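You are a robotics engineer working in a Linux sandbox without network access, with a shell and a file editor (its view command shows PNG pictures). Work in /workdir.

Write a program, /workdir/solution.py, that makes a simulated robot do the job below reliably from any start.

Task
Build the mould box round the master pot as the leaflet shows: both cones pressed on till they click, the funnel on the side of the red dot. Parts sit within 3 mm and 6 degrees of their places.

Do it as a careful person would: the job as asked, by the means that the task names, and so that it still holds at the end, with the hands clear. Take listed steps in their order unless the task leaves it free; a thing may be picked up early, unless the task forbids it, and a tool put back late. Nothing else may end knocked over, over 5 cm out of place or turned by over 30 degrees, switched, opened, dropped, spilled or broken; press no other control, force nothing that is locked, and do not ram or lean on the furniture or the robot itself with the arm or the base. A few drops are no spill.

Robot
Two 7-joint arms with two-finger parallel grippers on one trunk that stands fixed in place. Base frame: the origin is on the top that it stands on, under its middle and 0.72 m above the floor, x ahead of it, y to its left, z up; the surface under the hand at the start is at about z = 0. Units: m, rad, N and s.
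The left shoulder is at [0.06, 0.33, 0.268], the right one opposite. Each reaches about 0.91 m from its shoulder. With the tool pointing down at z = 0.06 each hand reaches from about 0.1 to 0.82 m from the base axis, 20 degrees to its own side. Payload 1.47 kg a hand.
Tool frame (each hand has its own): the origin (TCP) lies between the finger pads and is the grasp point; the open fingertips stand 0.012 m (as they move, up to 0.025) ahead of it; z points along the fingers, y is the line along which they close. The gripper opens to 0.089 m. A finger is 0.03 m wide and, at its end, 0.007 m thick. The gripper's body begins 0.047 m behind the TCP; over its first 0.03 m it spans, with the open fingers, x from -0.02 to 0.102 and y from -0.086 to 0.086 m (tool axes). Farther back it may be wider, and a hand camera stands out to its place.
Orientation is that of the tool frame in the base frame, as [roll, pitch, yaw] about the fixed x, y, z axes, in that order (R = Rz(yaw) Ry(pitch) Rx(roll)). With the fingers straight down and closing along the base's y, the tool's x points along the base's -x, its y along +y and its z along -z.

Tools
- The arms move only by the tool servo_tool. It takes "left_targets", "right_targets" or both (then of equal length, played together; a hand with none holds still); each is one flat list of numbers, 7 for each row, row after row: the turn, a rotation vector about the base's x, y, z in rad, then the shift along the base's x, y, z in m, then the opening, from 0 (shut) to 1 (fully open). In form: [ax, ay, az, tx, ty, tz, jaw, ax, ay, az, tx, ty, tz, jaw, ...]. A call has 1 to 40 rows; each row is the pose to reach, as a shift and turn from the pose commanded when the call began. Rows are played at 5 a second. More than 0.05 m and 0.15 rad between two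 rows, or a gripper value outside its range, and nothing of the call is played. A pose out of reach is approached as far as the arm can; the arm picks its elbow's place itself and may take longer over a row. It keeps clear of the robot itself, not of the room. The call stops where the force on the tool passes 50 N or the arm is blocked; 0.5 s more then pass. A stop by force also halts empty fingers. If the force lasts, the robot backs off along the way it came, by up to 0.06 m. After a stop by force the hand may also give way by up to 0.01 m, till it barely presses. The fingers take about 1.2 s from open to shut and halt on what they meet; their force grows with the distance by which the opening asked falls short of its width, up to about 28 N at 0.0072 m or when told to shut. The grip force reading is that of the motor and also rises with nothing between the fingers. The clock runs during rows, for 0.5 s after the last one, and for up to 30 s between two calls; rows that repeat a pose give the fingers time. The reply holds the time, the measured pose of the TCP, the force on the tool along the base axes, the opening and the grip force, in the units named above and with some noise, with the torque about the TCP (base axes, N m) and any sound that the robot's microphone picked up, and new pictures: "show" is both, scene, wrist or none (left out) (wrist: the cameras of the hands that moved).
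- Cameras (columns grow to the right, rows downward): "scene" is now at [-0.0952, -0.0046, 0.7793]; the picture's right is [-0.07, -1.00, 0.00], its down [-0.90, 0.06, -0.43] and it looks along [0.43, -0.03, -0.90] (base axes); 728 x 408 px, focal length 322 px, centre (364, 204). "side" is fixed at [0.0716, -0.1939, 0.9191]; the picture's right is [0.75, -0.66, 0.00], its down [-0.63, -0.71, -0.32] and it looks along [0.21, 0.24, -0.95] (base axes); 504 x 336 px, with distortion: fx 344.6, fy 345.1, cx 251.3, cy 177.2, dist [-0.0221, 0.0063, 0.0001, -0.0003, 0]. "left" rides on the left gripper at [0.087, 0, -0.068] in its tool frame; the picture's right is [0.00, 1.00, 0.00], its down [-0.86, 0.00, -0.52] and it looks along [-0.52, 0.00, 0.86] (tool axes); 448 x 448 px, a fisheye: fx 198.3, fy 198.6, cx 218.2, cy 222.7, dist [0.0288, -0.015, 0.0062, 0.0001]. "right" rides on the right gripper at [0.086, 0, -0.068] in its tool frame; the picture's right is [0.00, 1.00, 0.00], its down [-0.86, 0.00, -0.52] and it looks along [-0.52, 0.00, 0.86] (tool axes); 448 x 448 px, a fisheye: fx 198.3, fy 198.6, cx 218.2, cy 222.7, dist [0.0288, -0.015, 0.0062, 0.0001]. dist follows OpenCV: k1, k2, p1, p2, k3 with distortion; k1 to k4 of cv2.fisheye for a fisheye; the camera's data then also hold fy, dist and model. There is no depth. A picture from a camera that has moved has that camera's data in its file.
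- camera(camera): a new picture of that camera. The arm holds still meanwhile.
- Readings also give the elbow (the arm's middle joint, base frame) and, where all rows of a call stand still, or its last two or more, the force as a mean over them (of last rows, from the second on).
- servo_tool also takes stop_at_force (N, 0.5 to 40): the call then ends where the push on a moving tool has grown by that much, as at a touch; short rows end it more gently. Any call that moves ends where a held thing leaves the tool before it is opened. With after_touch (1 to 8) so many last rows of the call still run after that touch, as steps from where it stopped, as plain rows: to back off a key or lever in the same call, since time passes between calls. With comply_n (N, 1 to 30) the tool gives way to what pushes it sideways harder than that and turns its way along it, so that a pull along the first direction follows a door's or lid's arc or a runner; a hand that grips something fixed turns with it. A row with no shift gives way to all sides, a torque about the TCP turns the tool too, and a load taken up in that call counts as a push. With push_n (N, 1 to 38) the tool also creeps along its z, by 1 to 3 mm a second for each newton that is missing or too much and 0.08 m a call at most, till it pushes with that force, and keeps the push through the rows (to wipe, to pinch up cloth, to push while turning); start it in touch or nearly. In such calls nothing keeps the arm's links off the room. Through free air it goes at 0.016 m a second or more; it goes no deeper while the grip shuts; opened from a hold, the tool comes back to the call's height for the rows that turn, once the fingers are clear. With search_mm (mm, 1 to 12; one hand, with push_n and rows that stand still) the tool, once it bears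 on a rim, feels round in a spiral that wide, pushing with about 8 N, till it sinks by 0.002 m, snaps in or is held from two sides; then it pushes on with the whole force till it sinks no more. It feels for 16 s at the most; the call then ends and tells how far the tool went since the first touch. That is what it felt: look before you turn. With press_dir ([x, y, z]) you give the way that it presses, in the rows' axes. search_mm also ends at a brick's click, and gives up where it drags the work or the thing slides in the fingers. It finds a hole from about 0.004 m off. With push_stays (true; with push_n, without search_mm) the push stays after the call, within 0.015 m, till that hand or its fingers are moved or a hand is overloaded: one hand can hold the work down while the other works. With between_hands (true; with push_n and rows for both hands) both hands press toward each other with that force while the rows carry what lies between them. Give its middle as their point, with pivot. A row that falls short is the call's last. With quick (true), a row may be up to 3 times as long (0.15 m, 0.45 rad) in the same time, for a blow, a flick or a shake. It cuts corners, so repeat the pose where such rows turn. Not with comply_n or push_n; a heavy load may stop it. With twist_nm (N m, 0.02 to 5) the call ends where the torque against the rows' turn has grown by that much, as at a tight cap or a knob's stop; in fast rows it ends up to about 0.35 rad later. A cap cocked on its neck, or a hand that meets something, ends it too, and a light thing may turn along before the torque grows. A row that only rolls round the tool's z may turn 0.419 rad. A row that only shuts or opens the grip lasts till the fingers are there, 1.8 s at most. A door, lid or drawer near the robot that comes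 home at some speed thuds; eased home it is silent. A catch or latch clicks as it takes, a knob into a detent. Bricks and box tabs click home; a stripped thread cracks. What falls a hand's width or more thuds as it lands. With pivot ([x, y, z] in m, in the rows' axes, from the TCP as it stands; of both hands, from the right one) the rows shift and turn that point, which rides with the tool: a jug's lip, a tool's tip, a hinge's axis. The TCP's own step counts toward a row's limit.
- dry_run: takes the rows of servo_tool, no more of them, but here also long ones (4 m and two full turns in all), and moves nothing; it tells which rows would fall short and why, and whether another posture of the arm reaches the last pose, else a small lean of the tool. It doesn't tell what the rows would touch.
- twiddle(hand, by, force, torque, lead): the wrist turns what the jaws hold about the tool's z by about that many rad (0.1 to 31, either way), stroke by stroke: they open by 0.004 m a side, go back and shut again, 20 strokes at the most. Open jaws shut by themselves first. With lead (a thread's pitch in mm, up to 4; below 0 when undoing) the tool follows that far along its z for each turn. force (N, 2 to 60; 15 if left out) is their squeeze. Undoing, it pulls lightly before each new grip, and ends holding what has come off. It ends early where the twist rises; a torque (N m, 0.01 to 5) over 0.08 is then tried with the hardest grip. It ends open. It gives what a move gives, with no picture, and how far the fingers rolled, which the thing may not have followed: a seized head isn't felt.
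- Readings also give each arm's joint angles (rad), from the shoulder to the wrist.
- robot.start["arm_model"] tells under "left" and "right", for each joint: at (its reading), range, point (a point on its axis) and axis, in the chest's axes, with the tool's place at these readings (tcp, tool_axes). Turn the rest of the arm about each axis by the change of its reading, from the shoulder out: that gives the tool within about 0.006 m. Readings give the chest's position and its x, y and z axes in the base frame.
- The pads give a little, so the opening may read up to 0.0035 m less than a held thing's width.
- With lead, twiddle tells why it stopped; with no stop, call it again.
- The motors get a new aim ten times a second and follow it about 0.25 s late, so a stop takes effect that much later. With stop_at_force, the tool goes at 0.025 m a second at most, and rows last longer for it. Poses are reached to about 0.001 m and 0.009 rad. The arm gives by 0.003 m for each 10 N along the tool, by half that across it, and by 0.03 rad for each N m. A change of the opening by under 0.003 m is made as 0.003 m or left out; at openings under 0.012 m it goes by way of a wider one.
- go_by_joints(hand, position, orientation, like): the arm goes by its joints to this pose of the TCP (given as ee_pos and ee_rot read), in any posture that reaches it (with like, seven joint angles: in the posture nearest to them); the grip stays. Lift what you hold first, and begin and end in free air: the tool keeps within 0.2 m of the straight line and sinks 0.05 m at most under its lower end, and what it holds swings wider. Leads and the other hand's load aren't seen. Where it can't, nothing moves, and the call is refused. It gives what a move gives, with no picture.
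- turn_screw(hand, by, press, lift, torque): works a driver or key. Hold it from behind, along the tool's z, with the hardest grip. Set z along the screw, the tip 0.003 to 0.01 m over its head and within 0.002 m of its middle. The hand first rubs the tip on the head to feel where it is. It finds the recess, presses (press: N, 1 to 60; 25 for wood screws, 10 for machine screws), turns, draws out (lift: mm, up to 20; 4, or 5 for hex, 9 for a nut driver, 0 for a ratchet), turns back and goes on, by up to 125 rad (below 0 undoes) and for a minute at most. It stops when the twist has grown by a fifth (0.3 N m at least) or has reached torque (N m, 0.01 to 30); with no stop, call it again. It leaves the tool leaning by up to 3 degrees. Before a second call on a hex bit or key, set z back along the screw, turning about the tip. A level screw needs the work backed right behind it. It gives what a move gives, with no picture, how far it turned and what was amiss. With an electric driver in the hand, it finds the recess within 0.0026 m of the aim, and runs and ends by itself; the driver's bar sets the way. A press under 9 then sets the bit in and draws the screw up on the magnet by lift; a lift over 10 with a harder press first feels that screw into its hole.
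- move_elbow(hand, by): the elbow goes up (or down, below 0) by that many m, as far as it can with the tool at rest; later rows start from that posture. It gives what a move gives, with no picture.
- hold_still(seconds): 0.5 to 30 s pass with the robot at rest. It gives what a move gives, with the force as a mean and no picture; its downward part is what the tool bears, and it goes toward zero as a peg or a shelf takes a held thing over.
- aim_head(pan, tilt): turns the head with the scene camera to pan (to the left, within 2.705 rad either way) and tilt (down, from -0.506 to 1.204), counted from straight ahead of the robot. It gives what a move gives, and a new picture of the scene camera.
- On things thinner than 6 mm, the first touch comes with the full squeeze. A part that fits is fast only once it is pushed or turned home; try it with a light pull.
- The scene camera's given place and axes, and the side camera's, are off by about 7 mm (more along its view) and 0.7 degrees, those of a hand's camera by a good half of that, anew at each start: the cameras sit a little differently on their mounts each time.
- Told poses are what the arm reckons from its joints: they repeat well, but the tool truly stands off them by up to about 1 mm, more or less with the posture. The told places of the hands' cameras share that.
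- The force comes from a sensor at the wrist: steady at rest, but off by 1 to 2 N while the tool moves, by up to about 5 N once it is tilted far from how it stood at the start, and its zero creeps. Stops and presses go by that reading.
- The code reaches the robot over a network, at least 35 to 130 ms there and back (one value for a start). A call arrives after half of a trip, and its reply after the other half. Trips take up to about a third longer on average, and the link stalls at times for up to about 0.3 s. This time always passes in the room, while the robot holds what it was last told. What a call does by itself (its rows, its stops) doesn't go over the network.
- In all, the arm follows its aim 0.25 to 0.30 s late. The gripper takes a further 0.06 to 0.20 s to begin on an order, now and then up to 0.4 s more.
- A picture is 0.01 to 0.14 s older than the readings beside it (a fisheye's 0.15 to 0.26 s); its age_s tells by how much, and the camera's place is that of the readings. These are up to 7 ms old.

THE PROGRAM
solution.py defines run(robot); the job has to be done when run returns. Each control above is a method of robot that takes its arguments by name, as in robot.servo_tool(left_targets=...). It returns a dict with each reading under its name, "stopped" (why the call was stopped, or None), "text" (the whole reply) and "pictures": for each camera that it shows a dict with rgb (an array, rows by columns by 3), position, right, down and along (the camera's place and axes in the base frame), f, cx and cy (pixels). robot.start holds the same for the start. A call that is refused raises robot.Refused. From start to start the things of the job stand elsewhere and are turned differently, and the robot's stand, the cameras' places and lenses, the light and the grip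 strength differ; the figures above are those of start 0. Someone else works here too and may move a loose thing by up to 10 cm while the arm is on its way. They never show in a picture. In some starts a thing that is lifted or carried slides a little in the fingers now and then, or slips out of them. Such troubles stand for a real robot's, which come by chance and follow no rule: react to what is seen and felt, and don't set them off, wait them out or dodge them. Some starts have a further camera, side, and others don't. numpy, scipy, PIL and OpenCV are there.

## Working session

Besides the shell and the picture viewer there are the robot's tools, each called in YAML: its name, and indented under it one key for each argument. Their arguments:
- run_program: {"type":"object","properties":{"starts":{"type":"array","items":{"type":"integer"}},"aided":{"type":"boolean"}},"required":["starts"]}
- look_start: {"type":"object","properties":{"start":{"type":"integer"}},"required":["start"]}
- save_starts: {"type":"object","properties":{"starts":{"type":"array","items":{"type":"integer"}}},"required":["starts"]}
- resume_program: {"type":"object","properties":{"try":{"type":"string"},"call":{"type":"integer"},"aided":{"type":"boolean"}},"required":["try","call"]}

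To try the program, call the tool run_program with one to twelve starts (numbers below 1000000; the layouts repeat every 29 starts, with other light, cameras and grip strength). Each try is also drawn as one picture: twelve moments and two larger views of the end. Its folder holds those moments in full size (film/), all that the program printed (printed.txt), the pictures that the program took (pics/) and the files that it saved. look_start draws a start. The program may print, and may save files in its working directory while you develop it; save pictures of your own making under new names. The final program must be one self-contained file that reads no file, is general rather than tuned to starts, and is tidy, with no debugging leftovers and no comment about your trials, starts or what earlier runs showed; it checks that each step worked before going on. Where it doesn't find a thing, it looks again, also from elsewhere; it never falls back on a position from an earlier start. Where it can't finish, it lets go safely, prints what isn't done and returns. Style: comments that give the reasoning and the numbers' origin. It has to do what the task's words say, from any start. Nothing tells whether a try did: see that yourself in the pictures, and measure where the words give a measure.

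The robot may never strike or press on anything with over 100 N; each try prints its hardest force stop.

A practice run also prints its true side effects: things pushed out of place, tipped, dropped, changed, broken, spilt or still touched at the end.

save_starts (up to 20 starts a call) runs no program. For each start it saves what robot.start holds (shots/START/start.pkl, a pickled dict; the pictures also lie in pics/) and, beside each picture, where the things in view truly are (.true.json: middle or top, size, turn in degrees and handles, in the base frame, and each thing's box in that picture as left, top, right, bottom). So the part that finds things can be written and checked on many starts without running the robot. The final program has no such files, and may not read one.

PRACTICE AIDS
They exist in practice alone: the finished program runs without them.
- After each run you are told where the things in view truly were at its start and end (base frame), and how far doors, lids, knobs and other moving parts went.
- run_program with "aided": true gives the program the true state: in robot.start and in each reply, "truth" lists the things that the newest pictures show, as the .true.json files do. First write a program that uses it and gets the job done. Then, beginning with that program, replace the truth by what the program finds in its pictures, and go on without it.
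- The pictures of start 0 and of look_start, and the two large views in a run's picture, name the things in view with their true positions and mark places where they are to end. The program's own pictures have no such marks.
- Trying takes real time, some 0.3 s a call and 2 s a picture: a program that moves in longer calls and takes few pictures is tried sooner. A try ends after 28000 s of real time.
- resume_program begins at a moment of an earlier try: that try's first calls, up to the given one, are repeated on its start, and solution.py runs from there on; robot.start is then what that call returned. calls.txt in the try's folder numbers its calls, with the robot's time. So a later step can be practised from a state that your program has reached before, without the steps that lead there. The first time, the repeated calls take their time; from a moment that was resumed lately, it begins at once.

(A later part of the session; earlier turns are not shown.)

run_program:
  starts: [1,2,3,4,5,6,7,8]
  aided: true

```text
start 1: the program ran to its end; ended at 570 s after 483 calls; force stops 0; side effects: none; picture: runs/016_start1/film.png
truly, at the start (base frame, m): master pot middle [0.324, 0.026, 0.024], turned 37.0 degrees; long wall middle [0.257, 0.415, 0.046], turned -90.0 degrees; short wall middle [0.367, 0.415, 0.046], turned -90.0 degrees; long wall middle [0.312, 0.415, 0.046], turned -90.0 degrees; short wall middle [0.422, 0.415, 0.046], turned -90.0 degrees; pouring bridge middle [0.177, -0.106, 0.012], turned -22.0 degrees; weight pin middle [0.163, 0.212, 0.01], turned -3.0 degrees; small funnel middle [0.081, 0.088, 0.021], turned 92.0 degrees; register cone middle [0.214, 0.202, 0.007], turned -71.0 degrees; register cone middle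 [0.212, 0.115, 0.007], turned 92.0 degrees; mould box leaflet middle [0.581, 0.218, 0.128], turned -95.0 degrees; votive mould middle [0.417, -0.34, 0.025], turned 90.0 degrees; sliding pin middle [0.327, -0.315, 0.016], turned -83.0 degrees
truly, at the end (base frame, m): master pot middle [0.336, 0.201, 0.04], turned 38.0 degrees; long wall middle [0.293, 0.2, 0.046], turned -90.0 degrees; short wall middle [0.337, 0.147, 0.046], turned 180.0 degrees; long wall middle [0.381, 0.2, 0.046], turned -90.0 degrees; short wall middle [0.337, 0.253, 0.046], turned 180.0 degrees; pouring bridge middle [0.177, -0.106, 0.012], turned -22.0 degrees; weight pin middle [0.163, 0.212, 0.01], turned -3.0 degrees; small funnel middle [0.081, 0.088, 0.021], turned 92.0 degrees; register cone middle [0.31, 0.236, 0.026], turned -110.0 degrees; register cone middle [0.364, 0.164, 0.026], turned -67.0 degrees; sliding pin middle [0.267, -0.315, 0.016], turned -91.0 degrees; sliding pin middle [0.327, -0.315, 0.016], turned -83.0 degrees; sliding pin middle [0.267, -0.37, 0.016], turned -95.0 degrees; sliding pin middle [0.327, -0.37, 0.016], turned -87.0 degrees; spiral plate middle [0.296, -0.698, 0.013], turned -100.0 degrees; votive mould middle [0.417, -0.34, 0.025], turned 90.0 degrees
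 swell -0.3 merit 0.77 n 133
[436 524s] map BRIDGE[ 177 -105] l0 y-22 g2 e[0 1 0] ; all: BFHP
[436 524s]    fit found: x [ 0.  -0.  -0.  -0.  -0.   0.4] swell -0.3 merit 0.76 n 133
[438 524s] plan left cost 1.2 pick [ 177 -105   32] h-22 t0 open 50 place [337 200 104] h-90 t-0 asked 2
[441 529s] map BRIDGE[ 192 -112] l180 y-22 g1 e[15 -6  0] | HOLDER[311 -70] l0 y-180 g1 ; all: BFHP
[441 529s] TROUBLE it keeps turning up elsewhere
[444 531s] map BRIDGE[ 173 -104] l180 y-22 g1 e[-4  2  0] ; all: BFHP
[448 536s]    fit sure: x [-0. -0. -0.  0.  0.  0.] swell -0.3 merit 0.80 n 133
[448 536s] map BRIDGE[ 177 -105] l0 y-22 g2 e[0 1 0] ; all: BFHP
[448 536s]    fit found: x [ 0.   0.  -0.   0.  -0.  -0.1] swell -0.3 merit 0.81 n 133
[450 536s] plan left cost 1.2 pick [ 177 -105   32] h-22 t0 open 50 place [337 200 104] h-90 t0 asked 2
[453 540s] map BRIDGE[ 184 -109] l180 y-22 g1 e[ 7 -3  0] ; all: BFHP
[457 544s]    fit sure: x [ 0.   0.  -0.   0.   0.  -0.4] swell -0.4 merit 0.76 n 133
[457 544s] map BRIDGE[ 177 -105] l0 y-22 g2 e[0 1 0] ; all: BFHP
[457 544s]    fit found: x [ 0.  -0.  -0.  -0.  -0.   0.5] swell -0.4 merit 0.77 n 133
[459 544s] plan left cost 1.2 pick [ 177 -105   32] h-22 t0 open 50 place [337 200 104] h-90 t0 asked 2
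[462 549s] map BRIDGE[ 188 -110] l180 y158 g1 e[11 -4  0] ; all: BFHP
[466 554s]    fit sure: x [-0.   0.  -0.   0.   0.   0.1] swell -0.3 merit 0.76 n 133
[466 554s] map BRIDGE[ 177 -105] l0 y-22 g2 e[0 1 0] ; all: BFHP
[466 554s]    fit found: x [-0.   0.  -0.   0.   0.  -0.1] swell -0.3 merit 0.76 n 133
[468 554s] plan left cost 1.2 pick [ 177 -105   32] h-22 t0 open 50 place [337 200 104] h-90 t0 asked 2
[471 558s] map BRIDGE[ 187 -110] l180 y158 g1 e[10 -4  0] | HOLDER[311 -70] l0 y0 g1 ; all: BFHP
[475 563s]    fit sure: x [-0.   0.  -0.   0.   0.  -0.5] swell -0.3 merit 0.76 n 133
[475 563s] map BRIDGE[ 177 -105] l0 y-22 g2 e[0 1 0] ; all: BFHP
[475 563s]    fit found: x [ 0. -0. -0.  0.  0. -0.] swell -0.3 merit 0.76 n 133
[477 563s] plan left cost 1.2 pick [ 177 -105   32] h-22 t0 open 50 place [337 200 104] h-90 t0 asked 2
[480 567s] map BRIDGE[ 185 -109] l180 y158 g1 e[ 8 -3  0] | HOLDER[311 -70] l0 y-180 g1 ; all: BFHP
[480 567s] TROUBLE it keeps turning up elsewhere
[483 570s] map BRIDGE[ 177 -106] l0 y-22 g1 e[0 0 0] ; all: BFHP
    ~~~~~~~~^^^^^^^
  File "solution.py", line 1639, in run
    b.build()
    ~~~~~~~^^
  File "solution.py", line 1506, in build
    raise Trouble("gave up")
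<run_path>.Trouble: gave up

start 2: the program ran to its end; ended at 484 s after 401 calls; force stops 0; side effects: mb bridge is still touched; picture: runs/016_start2/film.png
truly, at the start (base frame, m): master pot middle [0.425, -0.204, 0.024], turned -12.0 degrees; long wall middle [0.207, 0.265, 0.046], turned -90.0 degrees; short wall middle [0.317, 0.265, 0.046], turned -90.0 degrees; long wall middle [0.262, 0.265, 0.046], turned -90.0 degrees; short wall middle [0.372, 0.265, 0.046], turned -90.0 degrees; pouring bridge middle [0.142, -0.195, 0.012], turned -127.0 degrees; weight pin middle [0.396, -0.111, 0.01], turned 91.0 degrees; small funnel middle [0.183, 0.017, 0.021], turned -52.0 degrees; register cone middle [0.217, -0.074, 0.007], turned -37.0 degrees; register cone middle [0.147, 0.123, 0.007], turned -149.0 degrees; mould box leaflet middle [0.574, 0.092, 0.128], turned -87.0 degrees
truly, at the end (base frame, m): master pot middle [0.287, 0.051, 0.04], turned 16.0 degrees; long wall middle [0.243, 0.05, 0.046], turned -90.0 degrees; short wall middle [0.287, -0.003, 0.046], turned -180.0 degrees; long wall middle [0.331, 0.05, 0.046], turned -90.0 degrees; short wall middle [0.287, 0.103, 0.046], turned 0.0 degrees; pouring bridge middle [0.127, -0.13, 0.042], turned -127.0 degrees; weight pin middle [0.396, -0.111, 0.01], turned 91.0 degrees; small funnel middle [0.183, 0.017, 0.021], turned -52.0 degrees; register cone middle [0.314, 0.014, 0.026], turned -74.0 degrees; register cone middle [0.26, 0.086, 0.026], turned -45.0 degrees; sliding pin middle [0.217, -0.465, 0.016], turned -91.0 degrees; sliding pin middle [0.217, -0.52, 0.016], turned -95.0 degrees; sliding pin middle [0.277, -0.52, 0.016], turned -87.0 degrees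; short wooden wick middle [0.372, -0.775, 0.043], turned -90.0 degrees; sliding pin middle [0.277, -0.465, 0.016], turned -83.0 degrees; votive mould middle [0.367, -0.49, 0.025], turned 90.0 degrees
37s] map BRIDGE[ 155 -178] l180 y53 g2 e[13 17  0] | FUNNEL[184  19] l0 y12 g1 e[1 2 0] ; all: BFHP
[358 437s] no plan: 36 picks, 0 options
[360 437s] plan left cost 3.6 pick [ 157 -179   29] h-127 t0 open 50 place [ 129 -131   29] h-127 t0 asked 2
[363 444s]    fit sure: x [-0.  -0.  -0.   0.  -0.  -0.1] swell -0.2 merit 0.87 n 134
[363 444s] map BRIDGE[ 143 -195] l0 y-127 g2 e[1 0 0] | HOLDER[ 262 -220] l0 y0 g1 ; all: BFHP
[363 444s]    fit found: x [ 0.  0. -0.  0. -0.  0.] swell -0.2 merit 0.87 n 134
[364 444s]    dry: left hand would fall short: row 7, 8 (row 7: the arm would meet the robot's body; short by 0.017 m and 0.0 rad; another posture of the arm reaches the
[365 444s]    dry: left hand would fall short: row 2, 3, 29, 30, 32, 33 (row 2: the arm would meet the other arm; short by 0.008 m and 0.0 rad; another posture of the ar
[367 444s] plan left cost 2.0 pick [ 158 -175   32] h-127 t0 open 50 place [ 142 -110   32] h-127 t0 asked 3
[370 451s]    fit sure: x [ 0.  0. -0. -0.  0.  0.] swell -0.1 merit 0.86 n 124
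[370 451s] map BRIDGE[ 142 -195] l0 y-127 g2 e[0 0 0] | HOLDER[ 262 -220] l0 y-180 g1 ; all: BFHP
[370 451s]    fit found: x [-0. -0. -0. -0.  0.  0.] swell -0.2 merit 0.86 n 124
[375 459s] gripped 34.0 of 34; off [ 0.5 -0.   0. ] F [-0.2  0.3 -0.2]
[379 465s] put down True [-0.1 -1.1 -0. ]
[384 469s]    fit sure: x [-0. -0.  0.  0. -0. -0.] swell -0.1 merit 0.87 n 124
[384 469s] map BRIDGE[ 128 -130] l0 y-127 g2 e[1 0 0] | HOLDER[ 262 -220] l0 y0 g1 ; all: BFHP
[384 469s]    fit found: x [ 0.   0.   0.   0.  -0.   0.1] swell -0.1 merit 0.87 n 124
[386 469s] plan left cost 0.9 pick [ 128 -130   32] h-127 t0 open 50 place [287  50 104] h-90 t0 asked 2
[389 472s] map HOLDER[ 263 -219] l0 y0 g1 ; all: BFHP
[389 472s]    fit found: x [-0.1  0.4 -0.   0.  -0.   0.6] swell -0.2 merit 0.71 n 134
[396 482s] gripped 34.0 of 34; off [-0.6  0.3 -0.3] F [-0.4  0.   0.5]
[398 483s]    dry: left hand would fall short: row 3, 4 (row 3: the arm would meet the other arm; short by 0.024 m and 0.0 rad; another posture of the arm reaches the la
[399 483s]    dry: left hand would fall short: row 3, 4 (row 3: the arm would meet the other arm; short by 0.024 m and 0.0 rad; another posture of the arm reaches the la
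[399 483s] TROUBLE no clear pose is in reach
    ~~~~~~~^^
  File "solution.py", line 1504, in build
    self.recover()
    ~~~~~~~~~~~~^^
  File "solution.py", line 1486, in recover
    raise Trouble("still holds")
<run_path>.Trouble: still holds

start 3: the program ran to its end; ended at 438 s after 366 calls; force stops 0; side effects: mb bridge is still touched; picture: runs/016_start3/film.png
truly, at the start (base frame, m): master pot middle [0.153, 0.091, 0.024], turned -132.0 degrees; long wall middle [0.257, 0.315, 0.046], turned -90.0 degrees; short wall middle [0.367, 0.315, 0.046], turned -90.0 degrees; long wall middle [0.312, 0.315, 0.046], turned -90.0 degrees; short wall middle [0.422, 0.315, 0.046], turned -90.0 degrees; pouring bridge middle [0.443, -0.106, 0.012], turned 123.0 degrees; weight pin middle [0.186, -0.061, 0.01], turned -152.0 degrees; small funnel middle [0.112, -0.014, 0.021], turned 117.0 degrees; register cone middle [0.093, 0.171, 0.007], turned -88.0 degrees; register cone middle [0.362, -0.037, 0.007], turned -152.0 degrees; mould box leaflet middle [0.612, 0.038, 0.128], turned -92.0 degrees
truly, at the end (base frame, m): master pot middle [0.337, 0.099, 0.04], turned -87.0 degrees; long wall middle [0.293, 0.1, 0.046], turned 90.0 degrees; short wall middle [0.337, 0.047, 0.046], turned -180.0 degrees; long wall middle [0.381, 0.1, 0.046], turned -90.0 degrees; short wall middle [0.337, 0.153, 0.046], turned -180.0 degrees; pouring bridge middle [0.443, -0.105, 0.042], turned 123.0 degrees; weight pin middle [0.186, -0.061, 0.01], turned -152.0 degrees; small funnel middle [0.112, -0.014, 0.021], turned 117.0 degrees; register cone middle [0.31, 0.136, 0.026], turned -131.0 degrees; register cone middle [0.364, 0.064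, 0.026], turned 137.0 degrees; mould box leaflet middle [0.612, 0.038, 0.128], turned -92.0 degrees; sliding pin middle [0.327, -0.415, 0.016], turned -83.0 degrees; votive mould middle [0.417, -0.44, 0.025], turned 90.0 degrees; sliding pin middle [0.267, -0.415, 0.016], turned -91.0 degrees; spiral plate middle [0.296, -0.798, 0.013], turned -100.0 degrees; sliding pin middle [0.267, -0.47, 0.016], turned -95.0 degrees
it 0.81 n 88
[324 397s] gripped 5.9 of 6; off [-0.2  0.1  0.4] F [ 0.1 -0.1  0.2]
[329 404s]    fit held: x [ 0.7  0.4 -0.7 -3.7 -2.2 -6.1] swell -0.0 merit 0.74 n 86
[329 404s]    fit plate: x [ 0.4  0.5 -0.3 -0.2  2.2  2.7] swell -0.3 merit 0.58 n 273
[332 405s]    fit held: x [ 0.1  0.1 -0.1 -0.7 -0.5 -0.9] swell -0.1 merit 0.68 n 86
[332 405s]    fit plate: x [ 0.2  0.6 -0.3 -0.   2.6 -0.1] swell -0.3 merit 0.58 n 269
[336 414s] DEPTH SHORT_WALL 3 N [-0.4 -0.1  1.1] F [ 0.4 -0.2  0.2]
[341 419s]    fit seated: x [  0.4   0.4  -0.4   6.4 -10.8   1.4] swell -0.0 merit 0.81 n 73
[341 419s] CHECKPOINT built7 real 382s
[341 419s] ===== the bridge
[345 422s]    fit sure: x [ 0.  -0.1 -0.  -0.  -0.  -0.3] swell 0.0 merit 0.39 n 124
[345 422s] map BRIDGE[ 445 -109] l0 y123 g2 e[ 2 -3  0] | HOLDER[ 312 -171] l0 y0 g1 ; all: BFHP
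[345 422s]    fit found: x [-0.6  0.9  0.   0.   0.   0.3] swell 0.0 merit 0.38 n 124
[346 422s]    dry: left hand would fall short: row 6, 7, 8, 9, 10 (row 6: joint 6 at its end (1 is at the shoulder); short by 0.012 m and 0.07 rad; another posture of th
[347 422s]    dry: left hand would fall short: row 14, 15, 16, 17, 18, 19 (row 14: joint 6 at its end (1 is at the shoulder); short by 0.019 m and 0.017 rad; another pos
[348 422s]    dry: left hand would fall short: row 5, 6, 7, 8, 9, 10 (row 5: the arm is stretched; short by 0.007 m and 0.035 rad; another posture of the arm reaches the
[349 422s]    dry: left hand would fall short: row 15, 16, 17, 18, 19, 20 (row 15: joint 6 at its end (1 is at the shoulder); short by 0.035 m and 0.035 rad; another pos
[351 422s] plan left cost 2.2 pick [436 -96  32] h-57 t0 open 50 place [337  85 104] h90 t0 asked 4
[354 426s] map HOLDER[ 311 -171] l0 y0 g1 ; all: BFHP
[354 426s]    fit found: x [-2.2  3.1 -0.  -0.  -0.   0.9] swell -0.1 merit 0.64 n 134
[361 436s] gripped 34.1 of 34; off [ 0.4  0.1 -0.1] F [0.  0.  0.4]
[363 436s]    dry: left hand would fall short: row 3, 4 (row 3: joint 6, 7 at its end (1 is at the shoulder); short by 0.01 m and 0.0 rad; another posture of the arm rea
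[364 436s]    dry: left hand would fall short: row 3, 4 (row 3: joint 6, 7 at its end (1 is at the shoulder); short by 0.01 m and 0.0 rad; another posture of the arm rea
[364 436s] TROUBLE no clear pose is in reach
    ~~~~~~~^^
  File "solution.py", line 1504, in build
    self.recover()
    ~~~~~~~~~~~~^^
  File "solution.py", line 1486, in recover
    raise Trouble("still holds")
<run_path>.Trouble: still holds

start 4: the program ran to its end; ended at 401 s after 354 calls; force stops 0; side effects: none; picture: runs/016_start4/film.png
truly, at the start (base frame, m): master pot middle [0.45, -0.01, 0.024], turned 166.0 degrees; long wall middle [0.257, 0.265, 0.046], turned -90.0 degrees; short wall middle [0.367, 0.265, 0.046], turned -90.0 degrees; long wall middle [0.312, 0.265, 0.046], turned -90.0 degrees; short wall middle [0.422, 0.265, 0.046], turned -90.0 degrees; pouring bridge middle [0.357, -0.143, 0.012], turned 16.0 degrees; weight pin middle [0.115, -0.237, 0.01], turned -119.0 degrees; small funnel middle [0.087, -0.061, 0.021], turned 163.0 degrees; register cone middle [0.453, -0.134, 0.007], turned -30.0 degrees; register cone middle [0.493, -0.194, 0.007], turned 11.0 degrees; mould box leaflet middle [0.604, 0.153, 0.128], turned -91.0 degrees
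truly, at the end (base frame, m): master pot middle [0.45, -0.01, 0.024], turned 166.0 degrees; long wall middle [0.257, 0.265, 0.046], turned -90.0 degrees; short wall middle [0.367, 0.265, 0.046], turned -90.0 degrees; long wall middle [0.312, 0.265, 0.046], turned -90.0 degrees; short wall middle [0.422, 0.265, 0.046], turned -90.0 degrees; pouring bridge middle [0.357, -0.143, 0.012], turned 16.0 degrees; weight pin middle [0.115, -0.237, 0.01], turned -119.0 degrees; small funnel middle [0.087, -0.061, 0.021], turned 163.0 degrees; register cone middle [0.364, 0.014, 0.026], turned -65.0 degrees; register cone middle [0.31, 0.086, 0.026], turned -48.0 degrees; mould box leaflet middle [0.604, 0.153, 0.128], turned -91.0 degrees
 l90 y56 g0 ; all: BCCCFHPP
[316 369s]    fit found: x [-0.  0. -0. -0. -0. -0.] swell -0.1 merit 0.91 n 9
[320 372s]    fit sure: x [ 0.  -0.1 -0.  -0.  -0.  -1.1] swell -0.1 merit 0.65 n 35
[320 372s] map FUNNEL[ 92 -62] l0 y50 g0 | CONE[310  85] l0 y-0 g2 e[ 0 -1  0] | PIN[  87 -244] l90 y57 g0 ; all: BCCCFHPP
[320 372s]    fit found: x [-0.2  0.3 -0.  -0.   0.   0. ] swell -0.4 merit 0.65 n 8
[322 372s] plan right cost 1.7 pick [310  85  47] h135 t0 open 31 place [310  86  47] h135 t0 asked 2
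[325 376s] map FUNNEL[ 98 -53] l0 y69 g0 | CONE[310  86] l0 y-0 g1 e[0 0 0] | PIN[  90 -247] l90 y65 g0 ; all: BCCCFHPP
[329 380s]    fit sure: x [ 0.  -0.   0.  -0.   0.  -0.2] swell 0.1 merit 0.77 n 35
[329 380s] map CONE[310  86] l0 y-0 g2 e[0 0 0] | PIN[  87 -245] l90 y56 g0 ; all: BCCCFHPP
[329 380s]    fit found: x [-0.   0.1 -0.  -0.   0.  -0. ] swell -0.0 merit 0.91 n 9
[333 383s]    fit sure: x [  0.   -0.1  -0.   -0.   -0.  -17.3] swell -0.2 merit 0.65 n 35
[333 383s] map FUNNEL[ 92 -61] l0 y50 g0 | CONE[310  85] l0 y-5 g2 e[ 0 -1  0] | PIN[  86 -245] l90 y54 g0 ; all: BCCCFHPP
[333 383s]    fit found: x [-0.3  0.5 -0.  -0.   0.  -0. ] swell -0.4 merit 0.69 n 8
[335 383s] plan right cost 1.7 pick [310  85  47] h135 t0 open 31 place [310  86  47] h140 t0 asked 2
[338 387s] map FUNNEL[ 97 -54] l0 y68 g0 | CONE[310  86] l0 y-0 g1 e[0 0 0] | PIN[  91 -246] l90 y67 g0 ; all: BCCCFHPP
[342 391s]    fit sure: x [-0.   0.   0.  -0.   0.   0.6] swell 0.1 merit 0.76 n 35
[342 391s] map CONE[310  86] l0 y0 g2 e[0 0 0] | PIN[  87 -246] l90 y57 g0 ; all: BCCCFHPP
[342 391s]    fit found: x [ 0.1  0.  -0.  -0.  -0.  -0. ] swell -0.0 merit 0.95 n 9
[346 394s]    fit sure: x [-0.   0.  -0.  -0.  -0.  -2.2] swell -0.1 merit 0.64 n 35
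[346 394s] map FUNNEL[ 92 -62] l0 y51 g0 | CONE[310  85] l0 y-1 g2 e[ 0 -1  0] | PIN[  87 -245] l90 y55 g0 ; all: BCCCFHPP
[346 394s]    fit found: x [-0.2  0.1 -0.  -0.   0.  -0. ] swell -0.4 merit 0.65 n 8
[348 394s] plan right cost 1.7 pick [310  85  47] h135 t0 open 31 place [310  86  47] h136 t0 asked 2
[351 398s] map FUNNEL[ 97 -54] l0 y68 g0 | CONE[310  86] l0 y0 g1 e[0 0 0] | PIN[  91 -246] l90 y68 g0 ; all: BCCCFHPP
[351 398s] TROUBLE it keeps turning up elsewhere
[354 401s] map FUNNEL[ 84 -66] l0 y52 g0 | PIN[  91 -247] l90 y69 g0 ; all: BCCCFHPP
    ~~~~~~~~^^^^^^^
  File "solution.py", line 1639, in run
    b.build()
    ~~~~~~~^^
  File "solution.py", line 1506, in build
    raise Trouble("gave up")
<run_path>.Trouble: gave up

start 5: the program ran to its end; ended at 78 s after 43 calls; force stops 0; side effects: none; picture: runs/016_start5/film.png
truly, at the start (base frame, m): master pot middle [0.285, -0.229, 0.024], turned 58.0 degrees; long wall middle [0.257, 0.165, 0.046], turned -90.0 degrees; short wall middle [0.367, 0.165, 0.046], turned -90.0 degrees; long wall middle [0.312, 0.165, 0.046], turned -90.0 degrees; short wall middle [0.422, 0.165, 0.046], turned -90.0 degrees; pouring bridge middle [0.433, -0.207, 0.012], turned -92.0 degrees; weight pin middle [0.396, -0.344, 0.01], turned -2.0 degrees; small funnel middle [0.141, -0.266, 0.021], turned 56.0 degrees; register cone middle [0.323, 0.063, 0.007], turned -20.0 degrees; register cone middle [0.572, -0.225, 0.007], turned 42.0 degrees; mould box leaflet middle [0.622, 0.045, 0.128], turned -88.0 degrees; votive mould middle [0.417, -0.59, 0.025], turned 90.0 degrees; sliding pin middle [0.327, -0.565, 0.016], turned -83.0 degrees; sliding pin middle [0.327, -0.62, 0.016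], turned -87.0 degrees; sliding pin middle [0.267, -0.565, 0.016], turned -91.0 degrees; votive stand leaflet middle [0.621, -0.75, 0.128], turned -90.0 degrees
truly, at the end (base frame, m): master pot middle [0.285, -0.229, 0.024], turned 58.0 degrees; long wall middle [0.257, 0.165, 0.046], turned -90.0 degrees; short wall middle [0.367, 0.165, 0.046], turned -90.0 degrees; long wall middle [0.312, 0.165, 0.046], turned -90.0 degrees; short wall middle [0.422, 0.165, 0.046], turned -90.0 degrees; pouring bridge middle [0.433, -0.207, 0.012], turned -92.0 degrees; weight pin middle [0.396, -0.344, 0.01], turned -2.0 degrees; small funnel middle [0.141, -0.266, 0.021], turned 56.0 degrees; register cone middle [0.323, 0.063, 0.007], turned -20.0 degrees; register cone middle [0.572, -0.225, 0.007], turned 42.0 degrees; mould box leaflet middle [0.622, 0.045, 0.128], turned -88.0 degrees; votive lid middle [0.34, 0.77, 0.015], turned -70.0 degrees; votive candle middle [0.34, 0.87, 0.027], turned 90.0 degrees
[9 21s] scene [326. -44.   0.] yaw-90.0 lean0.0 [325.  159.5   0. ] yaw-91.1 lean0.0 [516.  42.   0.] yaw0.0 lean0.0
[21 40s] calibrated left [336.9 -49.7   0. ] yaw-90.0 lean0.0 [ 1.7 -1.1  0.2  0.4  1.2  1.5  0.7  4.8  2.9] 0.87
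[21 40s]    fit cal: x [ 1.7 -1.1  0.2  0.4  1.2  1.5  0.7  4.8  2.9] swell -0.0 merit 0.87 n 756
[37 69s] calibrated right [336.7 -49.9   0. ] yaw-90.1 lean0.0 [  1.9  -1.3  -2.2  -0.5   0.2   7.8 -12.3  -1.   -2.9] 0.92
[37 69s]    fit cal: x [  1.9  -1.3  -2.2  -0.5   0.2   7.8 -12.3  -1.   -2.9] swell -0.1 merit 0.92 n 756
[37 69s] rack [339.6 165.4   0. ] yaw-90.1 lean0.0 0.76
[37 69s]    fit rack: x [-11.9   3.6  17.8] swell -0.3 merit 0.76 n 567
[37 69s]    fit sure: x [ -0.   -0.   -0.   -0.   -0.  -20.6] swell -0.3 merit 0.89 n 38
[37 69s] map HOLDER[ 313 -320] l0 y-0 g1 | CONE[323  64] l95 y-21 g2 e[0 1 0] | PIN[ 400 -388] l90 y109 g0 | BRIDGE[ 437 -211] l180 y88 g1 e[ 4 -4  0] | CONE[ 573 -227] l95 y121 g0 | POT[ 284 -230] l0 y-8 g1 e[-1 -1  0] | BRIDGE[ 433 -170] l0 y80 g0 | FUNNEL[ 136 -270] l0 y-143 g0 ; all: BBCCFHPP
[37 69s] CHECKPOINT prepared real 58s
[37 69s] ===== a cone
[37 69s] no plan: 0 picks, 0 options
[37 69s] no plan: 0 picks, 0 options
[37 69s] TROUBLE no way to take it was found
[40 74s] map POT[ 283 -230] l0 y-8 g1 e[-2 -1  0] | FUNNEL[ 135 -270] l0 y-144 g0 ; all: BBCCFHPP
[40 74s] no plan: 0 picks, 0 options
[40 74s] no plan: 0 picks, 0 options
[40 74s] TROUBLE no way to take it was found
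[43 78s] map POT[ 284 -229] l0 y1 g1 e[-1  0  0] | BRIDGE[ 434 -212] l180 y88 g1 e[ 1 -5  0] | FUNNEL[ 136 -270] l0 y-143 g0 | HOLDER[ 312 -320] l0 y-0 g1 ; all: BBCCFHPP
[43 78s] no plan: 0 picks, 0 options
[43 78s] no plan: 0 picks, 0 options
[43 78s] TROUBLE no way to take it was found
    ~~~~~~~~^^^^^^^
  File "solution.py", line 1639, in run
    b.build()
    ~~~~~~~^^
  File "solution.py", line 1506, in build
    raise Trouble("gave up")
<run_path>.Trouble: gave up

start 6: the program ran to its end; ended at 449 s after 393 calls; force stops 0; side effects: none; picture: runs/016_start6/film.png
truly, at the start (base frame, m): master pot middle [0.182, -0.094, 0.024], turned -113.0 degrees; long wall middle [0.257, 0.315, 0.046], turned -90.0 degrees; short wall middle [0.367, 0.315, 0.046], turned -90.0 degrees; long wall middle [0.312, 0.315, 0.046], turned -90.0 degrees; short wall middle [0.422, 0.315, 0.046], turned -90.0 degrees; pouring bridge middle [0.36, -0.247, 0.012], turned -178.0 degrees; weight pin middle [0.218, 0.124, 0.01], turned 120.0 degrees; small funnel middle [0.485, 0.146, 0.021], turned -63.0 degrees; register cone middle [0.427, 0.096, 0.007], turned -25.0 degrees; register cone middle [0.456, 0.003, 0.007], turned 93.0 degrees; mould box leaflet middle [0.63, 0.182, 0.128], turned -88.0 degrees
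truly, at the end (base frame, m): master pot middle [0.338, 0.1, 0.04], turned -116.0 degrees; long wall middle [0.293, 0.1, 0.046], turned -90.0 degrees; short wall middle [0.337, 0.047, 0.046], turned 0.0 degrees; long wall middle [0.381, 0.1, 0.046], turned -90.0 degrees; short wall middle [0.337, 0.153, 0.046], turned -180.0 degrees; pouring bridge middle [0.138, -0.121, 0.012], turned 152.0 degrees; weight pin middle [0.218, 0.124, 0.01], turned 120.0 degrees; small funnel middle [0.485, 0.146, 0.021], turned -63.0 degrees; register cone middle [0.364, 0.064, 0.026], turned -45.0 degrees; register cone middle [0.31, 0.136, 0.026], turned -49.0 degrees; sliding pin middle [0.267, -0.415, 0.016], turned -91.0 degrees; sliding pin middle [0.327, -0.415, 0.016], turned -83.0 degrees; spiral plate middle [0.296, -0.798, 0.013], turned -100.0 degrees; sliding pin middle [0.267, -0.47, 0.016], turned -95.0 degrees; short wooden wick middle [0.422, -0.725, 0.043], turned -90.0 degrees; sliding pin middle [0.327, -0.47, 0.016], turned -87.0 degrees
 [-0.   0.   0.   0.   0.   0.1] swell -0.1 merit 0.88 n 128
[380 445s]    dry: left hand would fall short: row 2, 3, 4 (row 2: the arm would meet the other arm; short by 0.026 m and 0.0 rad; another posture of the arm reaches the
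[381 445s]    dry: left hand would fall short: row 2, 3, 4 (row 2: the arm would meet the other arm; short by 0.026 m and 0.0 rad; another posture of the arm reaches the
[383 445s]    dry: left hand would fall short: row 2, 3, 4 (row 2: the arm would meet the other arm; short by 0.026 m and 0.0 rad; another posture of the arm reaches the
[384 445s]    dry: left hand would fall short: row 2, 3, 4 (row 2: the arm would meet the other arm; short by 0.026 m and 0.0 rad; another posture of the arm reaches the
[385 445s]    dry: left hand would fall short: row 2, 3, 4, 5, 6, 7, 8, 9, 10, 11, 12, 13, 14, 15, 16, 17, 18, 19, 20 (row 2: the arm would meet the other arm; short by 
[386 445s]    dry: left hand would fall short: row 1 (row 1: the arm would meet the other arm; short by 0.035 m and 0.0 rad; another posture of the arm reaches the last 
[388 445s]    dry: left hand would fall short: row 2, 3, 4 (row 2: the arm would meet the other arm; short by 0.026 m and 0.0 rad; another posture of the arm reaches the
[389 445s]    dry: left hand would fall short: row 2, 3, 4 (row 2: the arm would meet the other arm; short by 0.026 m and 0.0 rad; another posture of the arm reaches the
[390 445s]    dry: left hand would fall short: row 2, 3, 4, 5, 6, 7, 8, 9, 10, 11 (row 2: the arm would meet the other arm; short by 0.041 m and 0.0 rad; another posture
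[391 445s]    dry: left hand would fall short: row 2, 3, 4, 5, 6, 7, 8, 9 (row 2: the arm would meet the other arm; short by 0.041 m and 0.0 rad; another posture of the 
[392 448s]    reply: None {'left hand out of reach, approached as far as the arm can': 'row 2 (row 2: the arm would meet the other arm; short by 0.041 m and 0.0 rad)'}
[392 448s] TROUBLE the left arm did not get there (None)
[393 449s]    reply: None {'left hand out of reach, approached as far as the arm can': 'row 1 (row 1: the arm would meet the other arm; short by 0.025 m and 0.0 rad)'}
    ~~~~~~~~^^^^^^^^^^^^^^^^^^^^^^^^
  File "solution.py", line 829, in move
    self.follow(line(self.pose, target, shift))
    ~~~~~~~~~~~^^^^^^^^^^^^^^^^^^^^^^^^^^^^^^^^
  File "solution.py", line 826, in follow
    raise Trouble(f"the {self.name} arm did not get there ({stopped})")
<run_path>.Trouble: the left arm did not get there (None)

start 7: the program ran to its end; ended at 531 s after 434 calls; force stops 0; side effects: none; picture: runs/016_start7/film.png
truly, at the start (base frame, m): master pot middle [0.16, 0.106, 0.024], turned 171.0 degrees; long wall middle [0.207, 0.315, 0.046], turned -90.0 degrees; short wall middle [0.317, 0.315, 0.046], turned -90.0 degrees; long wall middle [0.262, 0.315, 0.046], turned -90.0 degrees; short wall middle [0.372, 0.315, 0.046], turned -90.0 degrees; pouring bridge middle [0.355, -0.123, 0.012], turned 147.0 degrees; weight pin middle [0.439, 0.21, 0.01], turned 18.0 degrees; small funnel middle [0.35, -0.019, 0.014], turned 161.0 degrees; register cone middle [0.405, 0.104, 0.007], turned -85.0 degrees; register cone middle [0.411, 0.053, 0.007], turned -161.0 degrees; mould box leaflet middle [0.581, 0.091, 0.128], turned -89.0 degrees
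truly, at the end (base frame, m): master pot middle [0.287, 0.1, 0.04], turned 156.0 degrees; long wall middle [0.243, 0.1, 0.046], turned -90.0 degrees; short wall middle [0.287, 0.047, 0.046], turned -180.0 degrees; long wall middle [0.331, 0.1, 0.046], turned -90.0 degrees; short wall middle [0.287, 0.153, 0.046], turned 0.0 degrees; pouring bridge middle [0.288, 0.1, 0.084], turned -90.0 degrees; weight pin middle [0.288, 0.1, 0.094], turned -7.0 degrees; small funnel middle [0.287, 0.063, 0.104], turned 135.0 degrees; register cone middle [0.26, 0.136, 0.026], turned -25.0 degrees; register cone middle [0.314, 0.064, 0.026], turned -46.0 degrees; short wooden wick middle [0.372, -0.725, 0.043], turned -90.0 degrees; spiral plate middle [0.246, -0.798, 0.013], turned -100.0 degrees; sliding pin middle [0.217, -0.47, 0.016], turned -95.0 degrees; sliding pin middle [0.277, -0.47, 0.016], turned -87.0 degrees; slotted bar middle [0.372, -0.835, 0.016], turned -90.0 degrees; sliding pin middle [0.217, -0.415, 0.016], turned -91.0 degrees
4 -0.4  0.5] F [-0.8 -0.2  0.3]
[363 445s]    fit seated: x [ 0.6 -0.4 -0.2  3.4  0.8  5.4] swell 0.1 merit 0.90 n 146
[363 445s] CHECKPOINT built8 real 428s
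[363 445s] ===== the weight pin
[367 449s]    fit sure: x [  0.2   0.1  -0.   -0.   -0.  -11.1] swell -0.6 merit 0.71 n 41
[367 449s] map PIN[438 209] l90 y-69 g2 e[-1 -1  0] ; all: FHP
[367 449s]    fit found: x [ 0.2 -0.  -0.  -0.  -0.  -9.8] swell -0.7 merit 0.75 n 41
[369 449s] plan left cost 5.6 pick [448 182  28] h-70 t-7 open 36 place [291 117 123] h-104 t83 asked 2
[372 457s] map PIN[438 209] l90 y-70 g2 e[-1 -1  0] ; all: FHP
[372 457s]    fit found: x [ 0.4  0.  -0.   0.   0.  -8.1] swell -0.6 merit 0.93 n 43
[376 464s] gripped 19.5 of 20; off [-0.2  0.4  0.1] F [-0.8 -0.3  0.3]
[381 470s]    fit held: x [ -0.9   0.9   0.1   0.1 -31.3   0.9] swell -0.6 merit 0.55 n 29
[381 470s]    fit plate: x [ 0.3  0.1 -0.8  0.1 -1.3 -5.5] swell -0.2 merit 0.77 n 69
[384 472s]    fit held: x [ -0.6  -0.1   0.1   0.1 -30.8   0.7] swell -0.6 merit 0.52 n 31
[384 472s]    fit plate: x [ 0.2 -0.1 -0.1 -2.1 -1.  -5.8] swell -0.2 merit 0.79 n 71
[388 476s] DEPTH PIN 3 N [-0.5 -1.1 30.8] F [-0.1 -0.2  0.8]
[389 477s] DEPTH PIN 8 N [-0.5 -0.8 30.7] F [ 0.  -0.3  0.8]
[394 483s] DEPTH PIN 3 N [ 1.  -0.5 -0.9] F [-1.1 -0.8  0.5]
[399 488s]    fit seated: x [ 0.3 -2.1 -1.8 -0.9 -3.   0. ] swell -0.6 merit 0.89 n 42
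[399 488s] CHECKPOINT built9 real 465s
[399 488s] ===== the funnel
[403 493s]    fit sure: x [  0.6   0.2  -0.    0.    0.  -49.3] swell -0.1 merit 0.84 n 82
[403 493s] map FUNNEL[350 -20] l65 y-85 g2 e[ 0 -1  1] ; all: FH
[403 493s]    fit found: x [-0. -0. -0.  0.  0.  0.] swell -0.1 merit 0.84 n 82
[405 493s] plan left cost 1.3 pick [352 -36  35] h-85 t-10 open 56 place [287  76 128] h-89 t55 asked 2
[408 498s] map  ; all: FH
[408 498s]    fit found: x [-0.4  0.3 -0.  -0.   0.   0.9] swell -0.1 merit 0.90 n 60
[415 507s] gripped 38.2 of 40; off [ 0.2 -0.2 -0.6] F [-0.7 -0.2  0.1]
[420 514s]    fit held: x [ 0.3  0.2  0.   0.1 -8.1  0.2] swell -0.1 merit 0.94 n 42
[420 514s]    fit plate: x [ 0.1 -0.8 -0.2 -7.9  1.3 -5.5] swell -0.0 merit 0.57 n 78
[423 515s]    fit held: x [-0.  -0.   0.   0.1 -0.9  0.1] swell -0.1 merit 0.95 n 42
[423 515s]    fit plate: x [ 0.1 -0.4 -0.3 -6.6  0.1 -7.3] swell -0.1 merit 0.63 n 81
[427 520s] DEPTH FUNNEL 3 N [-0.4 -0.2  0. ] F [-0.7 -0.5  0.7]
[432 524s]    fit seated: x [-0.5 -0.   0.1  7.2 -0.  -0. ] swell 0.0 merit 0.92 n 48
[432 524s] CHECKPOINT built10 real 501s

start 8: the program ran to its end; ended at 319 s after 264 calls; force stops 0; side effects: none; picture: runs/016_start8/film.png
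truly, at the start (base frame, m): master pot middle [0.144, 0.098, 0.024], turned -141.0 degrees; long wall middle [0.207, 0.315, 0.046], turned -90.0 degrees; short wall middle [0.317, 0.315, 0.046], turned -90.0 degrees; long wall middle [0.262, 0.315, 0.046], turned -90.0 degrees; short wall middle [0.372, 0.315, 0.046], turned -90.0 degrees; pouring bridge middle [0.376, -0.064, 0.012], turned 149.0 degrees; weight pin middle [0.424, -0.208, 0.01], turned 1.0 degrees; small funnel middle [0.319, -0.24, 0.021], turned -158.0 degrees; register cone middle [0.214, -0.11, 0.007], turned 69.0 degrees; register cone middle [0.15, 0.161, 0.007], turned -176.0 degrees; mould box leaflet middle [0.581, 0.072, 0.128], turned -91.0 degrees
truly, at the end (base frame, m): master pot middle [0.287, 0.1, 0.04], turned -154.0 degrees; long wall middle [0.207, 0.315, 0.046], turned -90.0 degrees; short wall middle [0.317, 0.315, 0.046], turned -90.0 degrees; long wall middle [0.331, 0.1, 0.046], turned -90.0 degrees; short wall middle [0.372, 0.315, 0.046], turned -90.0 degrees; pouring bridge middle [0.376, -0.064, 0.012], turned 149.0 degrees; weight pin middle [0.424, -0.208, 0.01], turned 1.0 degrees; small funnel middle [0.319, -0.24, 0.021], turned -158.0 degrees; register cone middle [0.26, 0.136, 0.026], turned -34.0 degrees; register cone middle [0.314, 0.064, 0.026], turned -35.0 degrees; mould box leaflet middle [0.581, 0.072, 0.128], turned -91.0 degrees; votive lid middle [0.29, 0.92, 0.015], turned -70.0 degrees
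0. ] swell 0.2 merit 0.75 n 98
[190 230s] CHECKPOINT built3 real 235s
[190 230s] ===== a long wall
[195 239s] plan left cost 3.2 pick [261 315  86] h-90 t0 open 22 place [331 100  86] h-90 t0 asked 2
[198 248s] map  ; all: BFHP
[198 248s]    fit found: x [0.4 1.  0.2 6.5 0.4 2.8] swell -0.1 merit 0.61 n 145
[205 257s] gripped 6.0 of 6; off [ 0.2  0.1 -0.2] F [-0.5  0.   0.5]
[210 262s]    fit held: x [-0.3 -0.3  0.  -0.3  1.2  0.9] swell 0.1 merit 0.51 n 145
[210 262s]    fit plate: x [ 0.2 -0.2  0.2  2.5  2.6 -0.4] swell 0.0 merit 0.81 n 180
[213 264s]    fit held: x [ 0.3  0.2 -0.3 -7.2  3.2  1.1] swell -0.2 merit 0.50 n 142
[213 264s]    fit plate: x [ 0.4 -0.2  0.3  0.9  3.4 -0.5] swell -0.1 merit 0.76 n 193
[217 267s] DEPTH LONG_WALL 3 N [ 0.3 -0.9 11.2] F [ 0.1  0.3 -0.2]
[218 268s] DEPTH LONG_WALL 8 N [ 0.6 -0.1 10.6] F [-0.5 -0.1 -0.3]
[223 273s] DEPTH LONG_WALL 3 N [ 0.4 -0.1 -0. ] F [-0.8  0.2  1. ]
[228 278s]    fit seated: x [ 0.2 -0.3 -0.4  7.2  9.5  2. ] swell 0.0 merit 0.60 n 148
[228 278s] CHECKPOINT built4 real 276s
[228 278s] ===== a long wall
[230 278s] plan left cost 4.2 pick [206 315  86] h-90 t0 open 22 place [243 100  86] h-90 t0 asked 2
[233 282s] map  ; all: BFHP
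[233 282s]    fit found: x [ 0.3  0.9  0.1  2.4 -0.7 -2. ] swell 0.0 merit 0.56 n 145
[238 288s]    reply: None {'left hand out of reach, approached as far as the arm can': 'row 1 (row 1: joint 2, 4 at its end (1 is at the shoulder); short by 0.003 m and 0.017 rad)'}
[240 291s] gripped 6.0 of 6; off [ 1.7 -0.6  1.4] F [-3.  -0.2  0.6]
[241 292s]    reply: stopped in row 2 (left hand): the held thing left the tool; the commanded pose is now the measured one {}
[241 292s] TROUBLE the left arm did not get there (stopped in row 2 (left hand): the held thing left the tool; the commanded pose is now the measured one)
[246 295s] map LONG_WALL[208 314] l90 y-90 g0 ; all: BFHLP
[252 311s] map  ; all: BFHLP
[256 313s] map  ; all: BFHLP
[260 316s] map  ; all: BFHLP
[264 319s] map  ; all: BFHLP
  File "solution.py", line 1180, in plan
    for grasp in grasps(thing.shape, thing.pose, bench.floor_under(thing.centre), anyhow)
                 ~~~~~~^^^^^^^^^^^^^^^^^^^^^^^^^^^^^^^^^^^^^^^^^^^^^^^^^^^^^^^^^^^^^^^^^^
  File "solution.py", line 1046, in grasps
    height, width, (along_pad, from_tip), offsets, tilts = GRIPS[shape, lies(pose)]
                                                           ~~~~~^^^^^^^^^^^^^^^^^^^
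KeyError: (<<run_path>.Shape object at 0x7fa7320a0c50>, np.True_)
```

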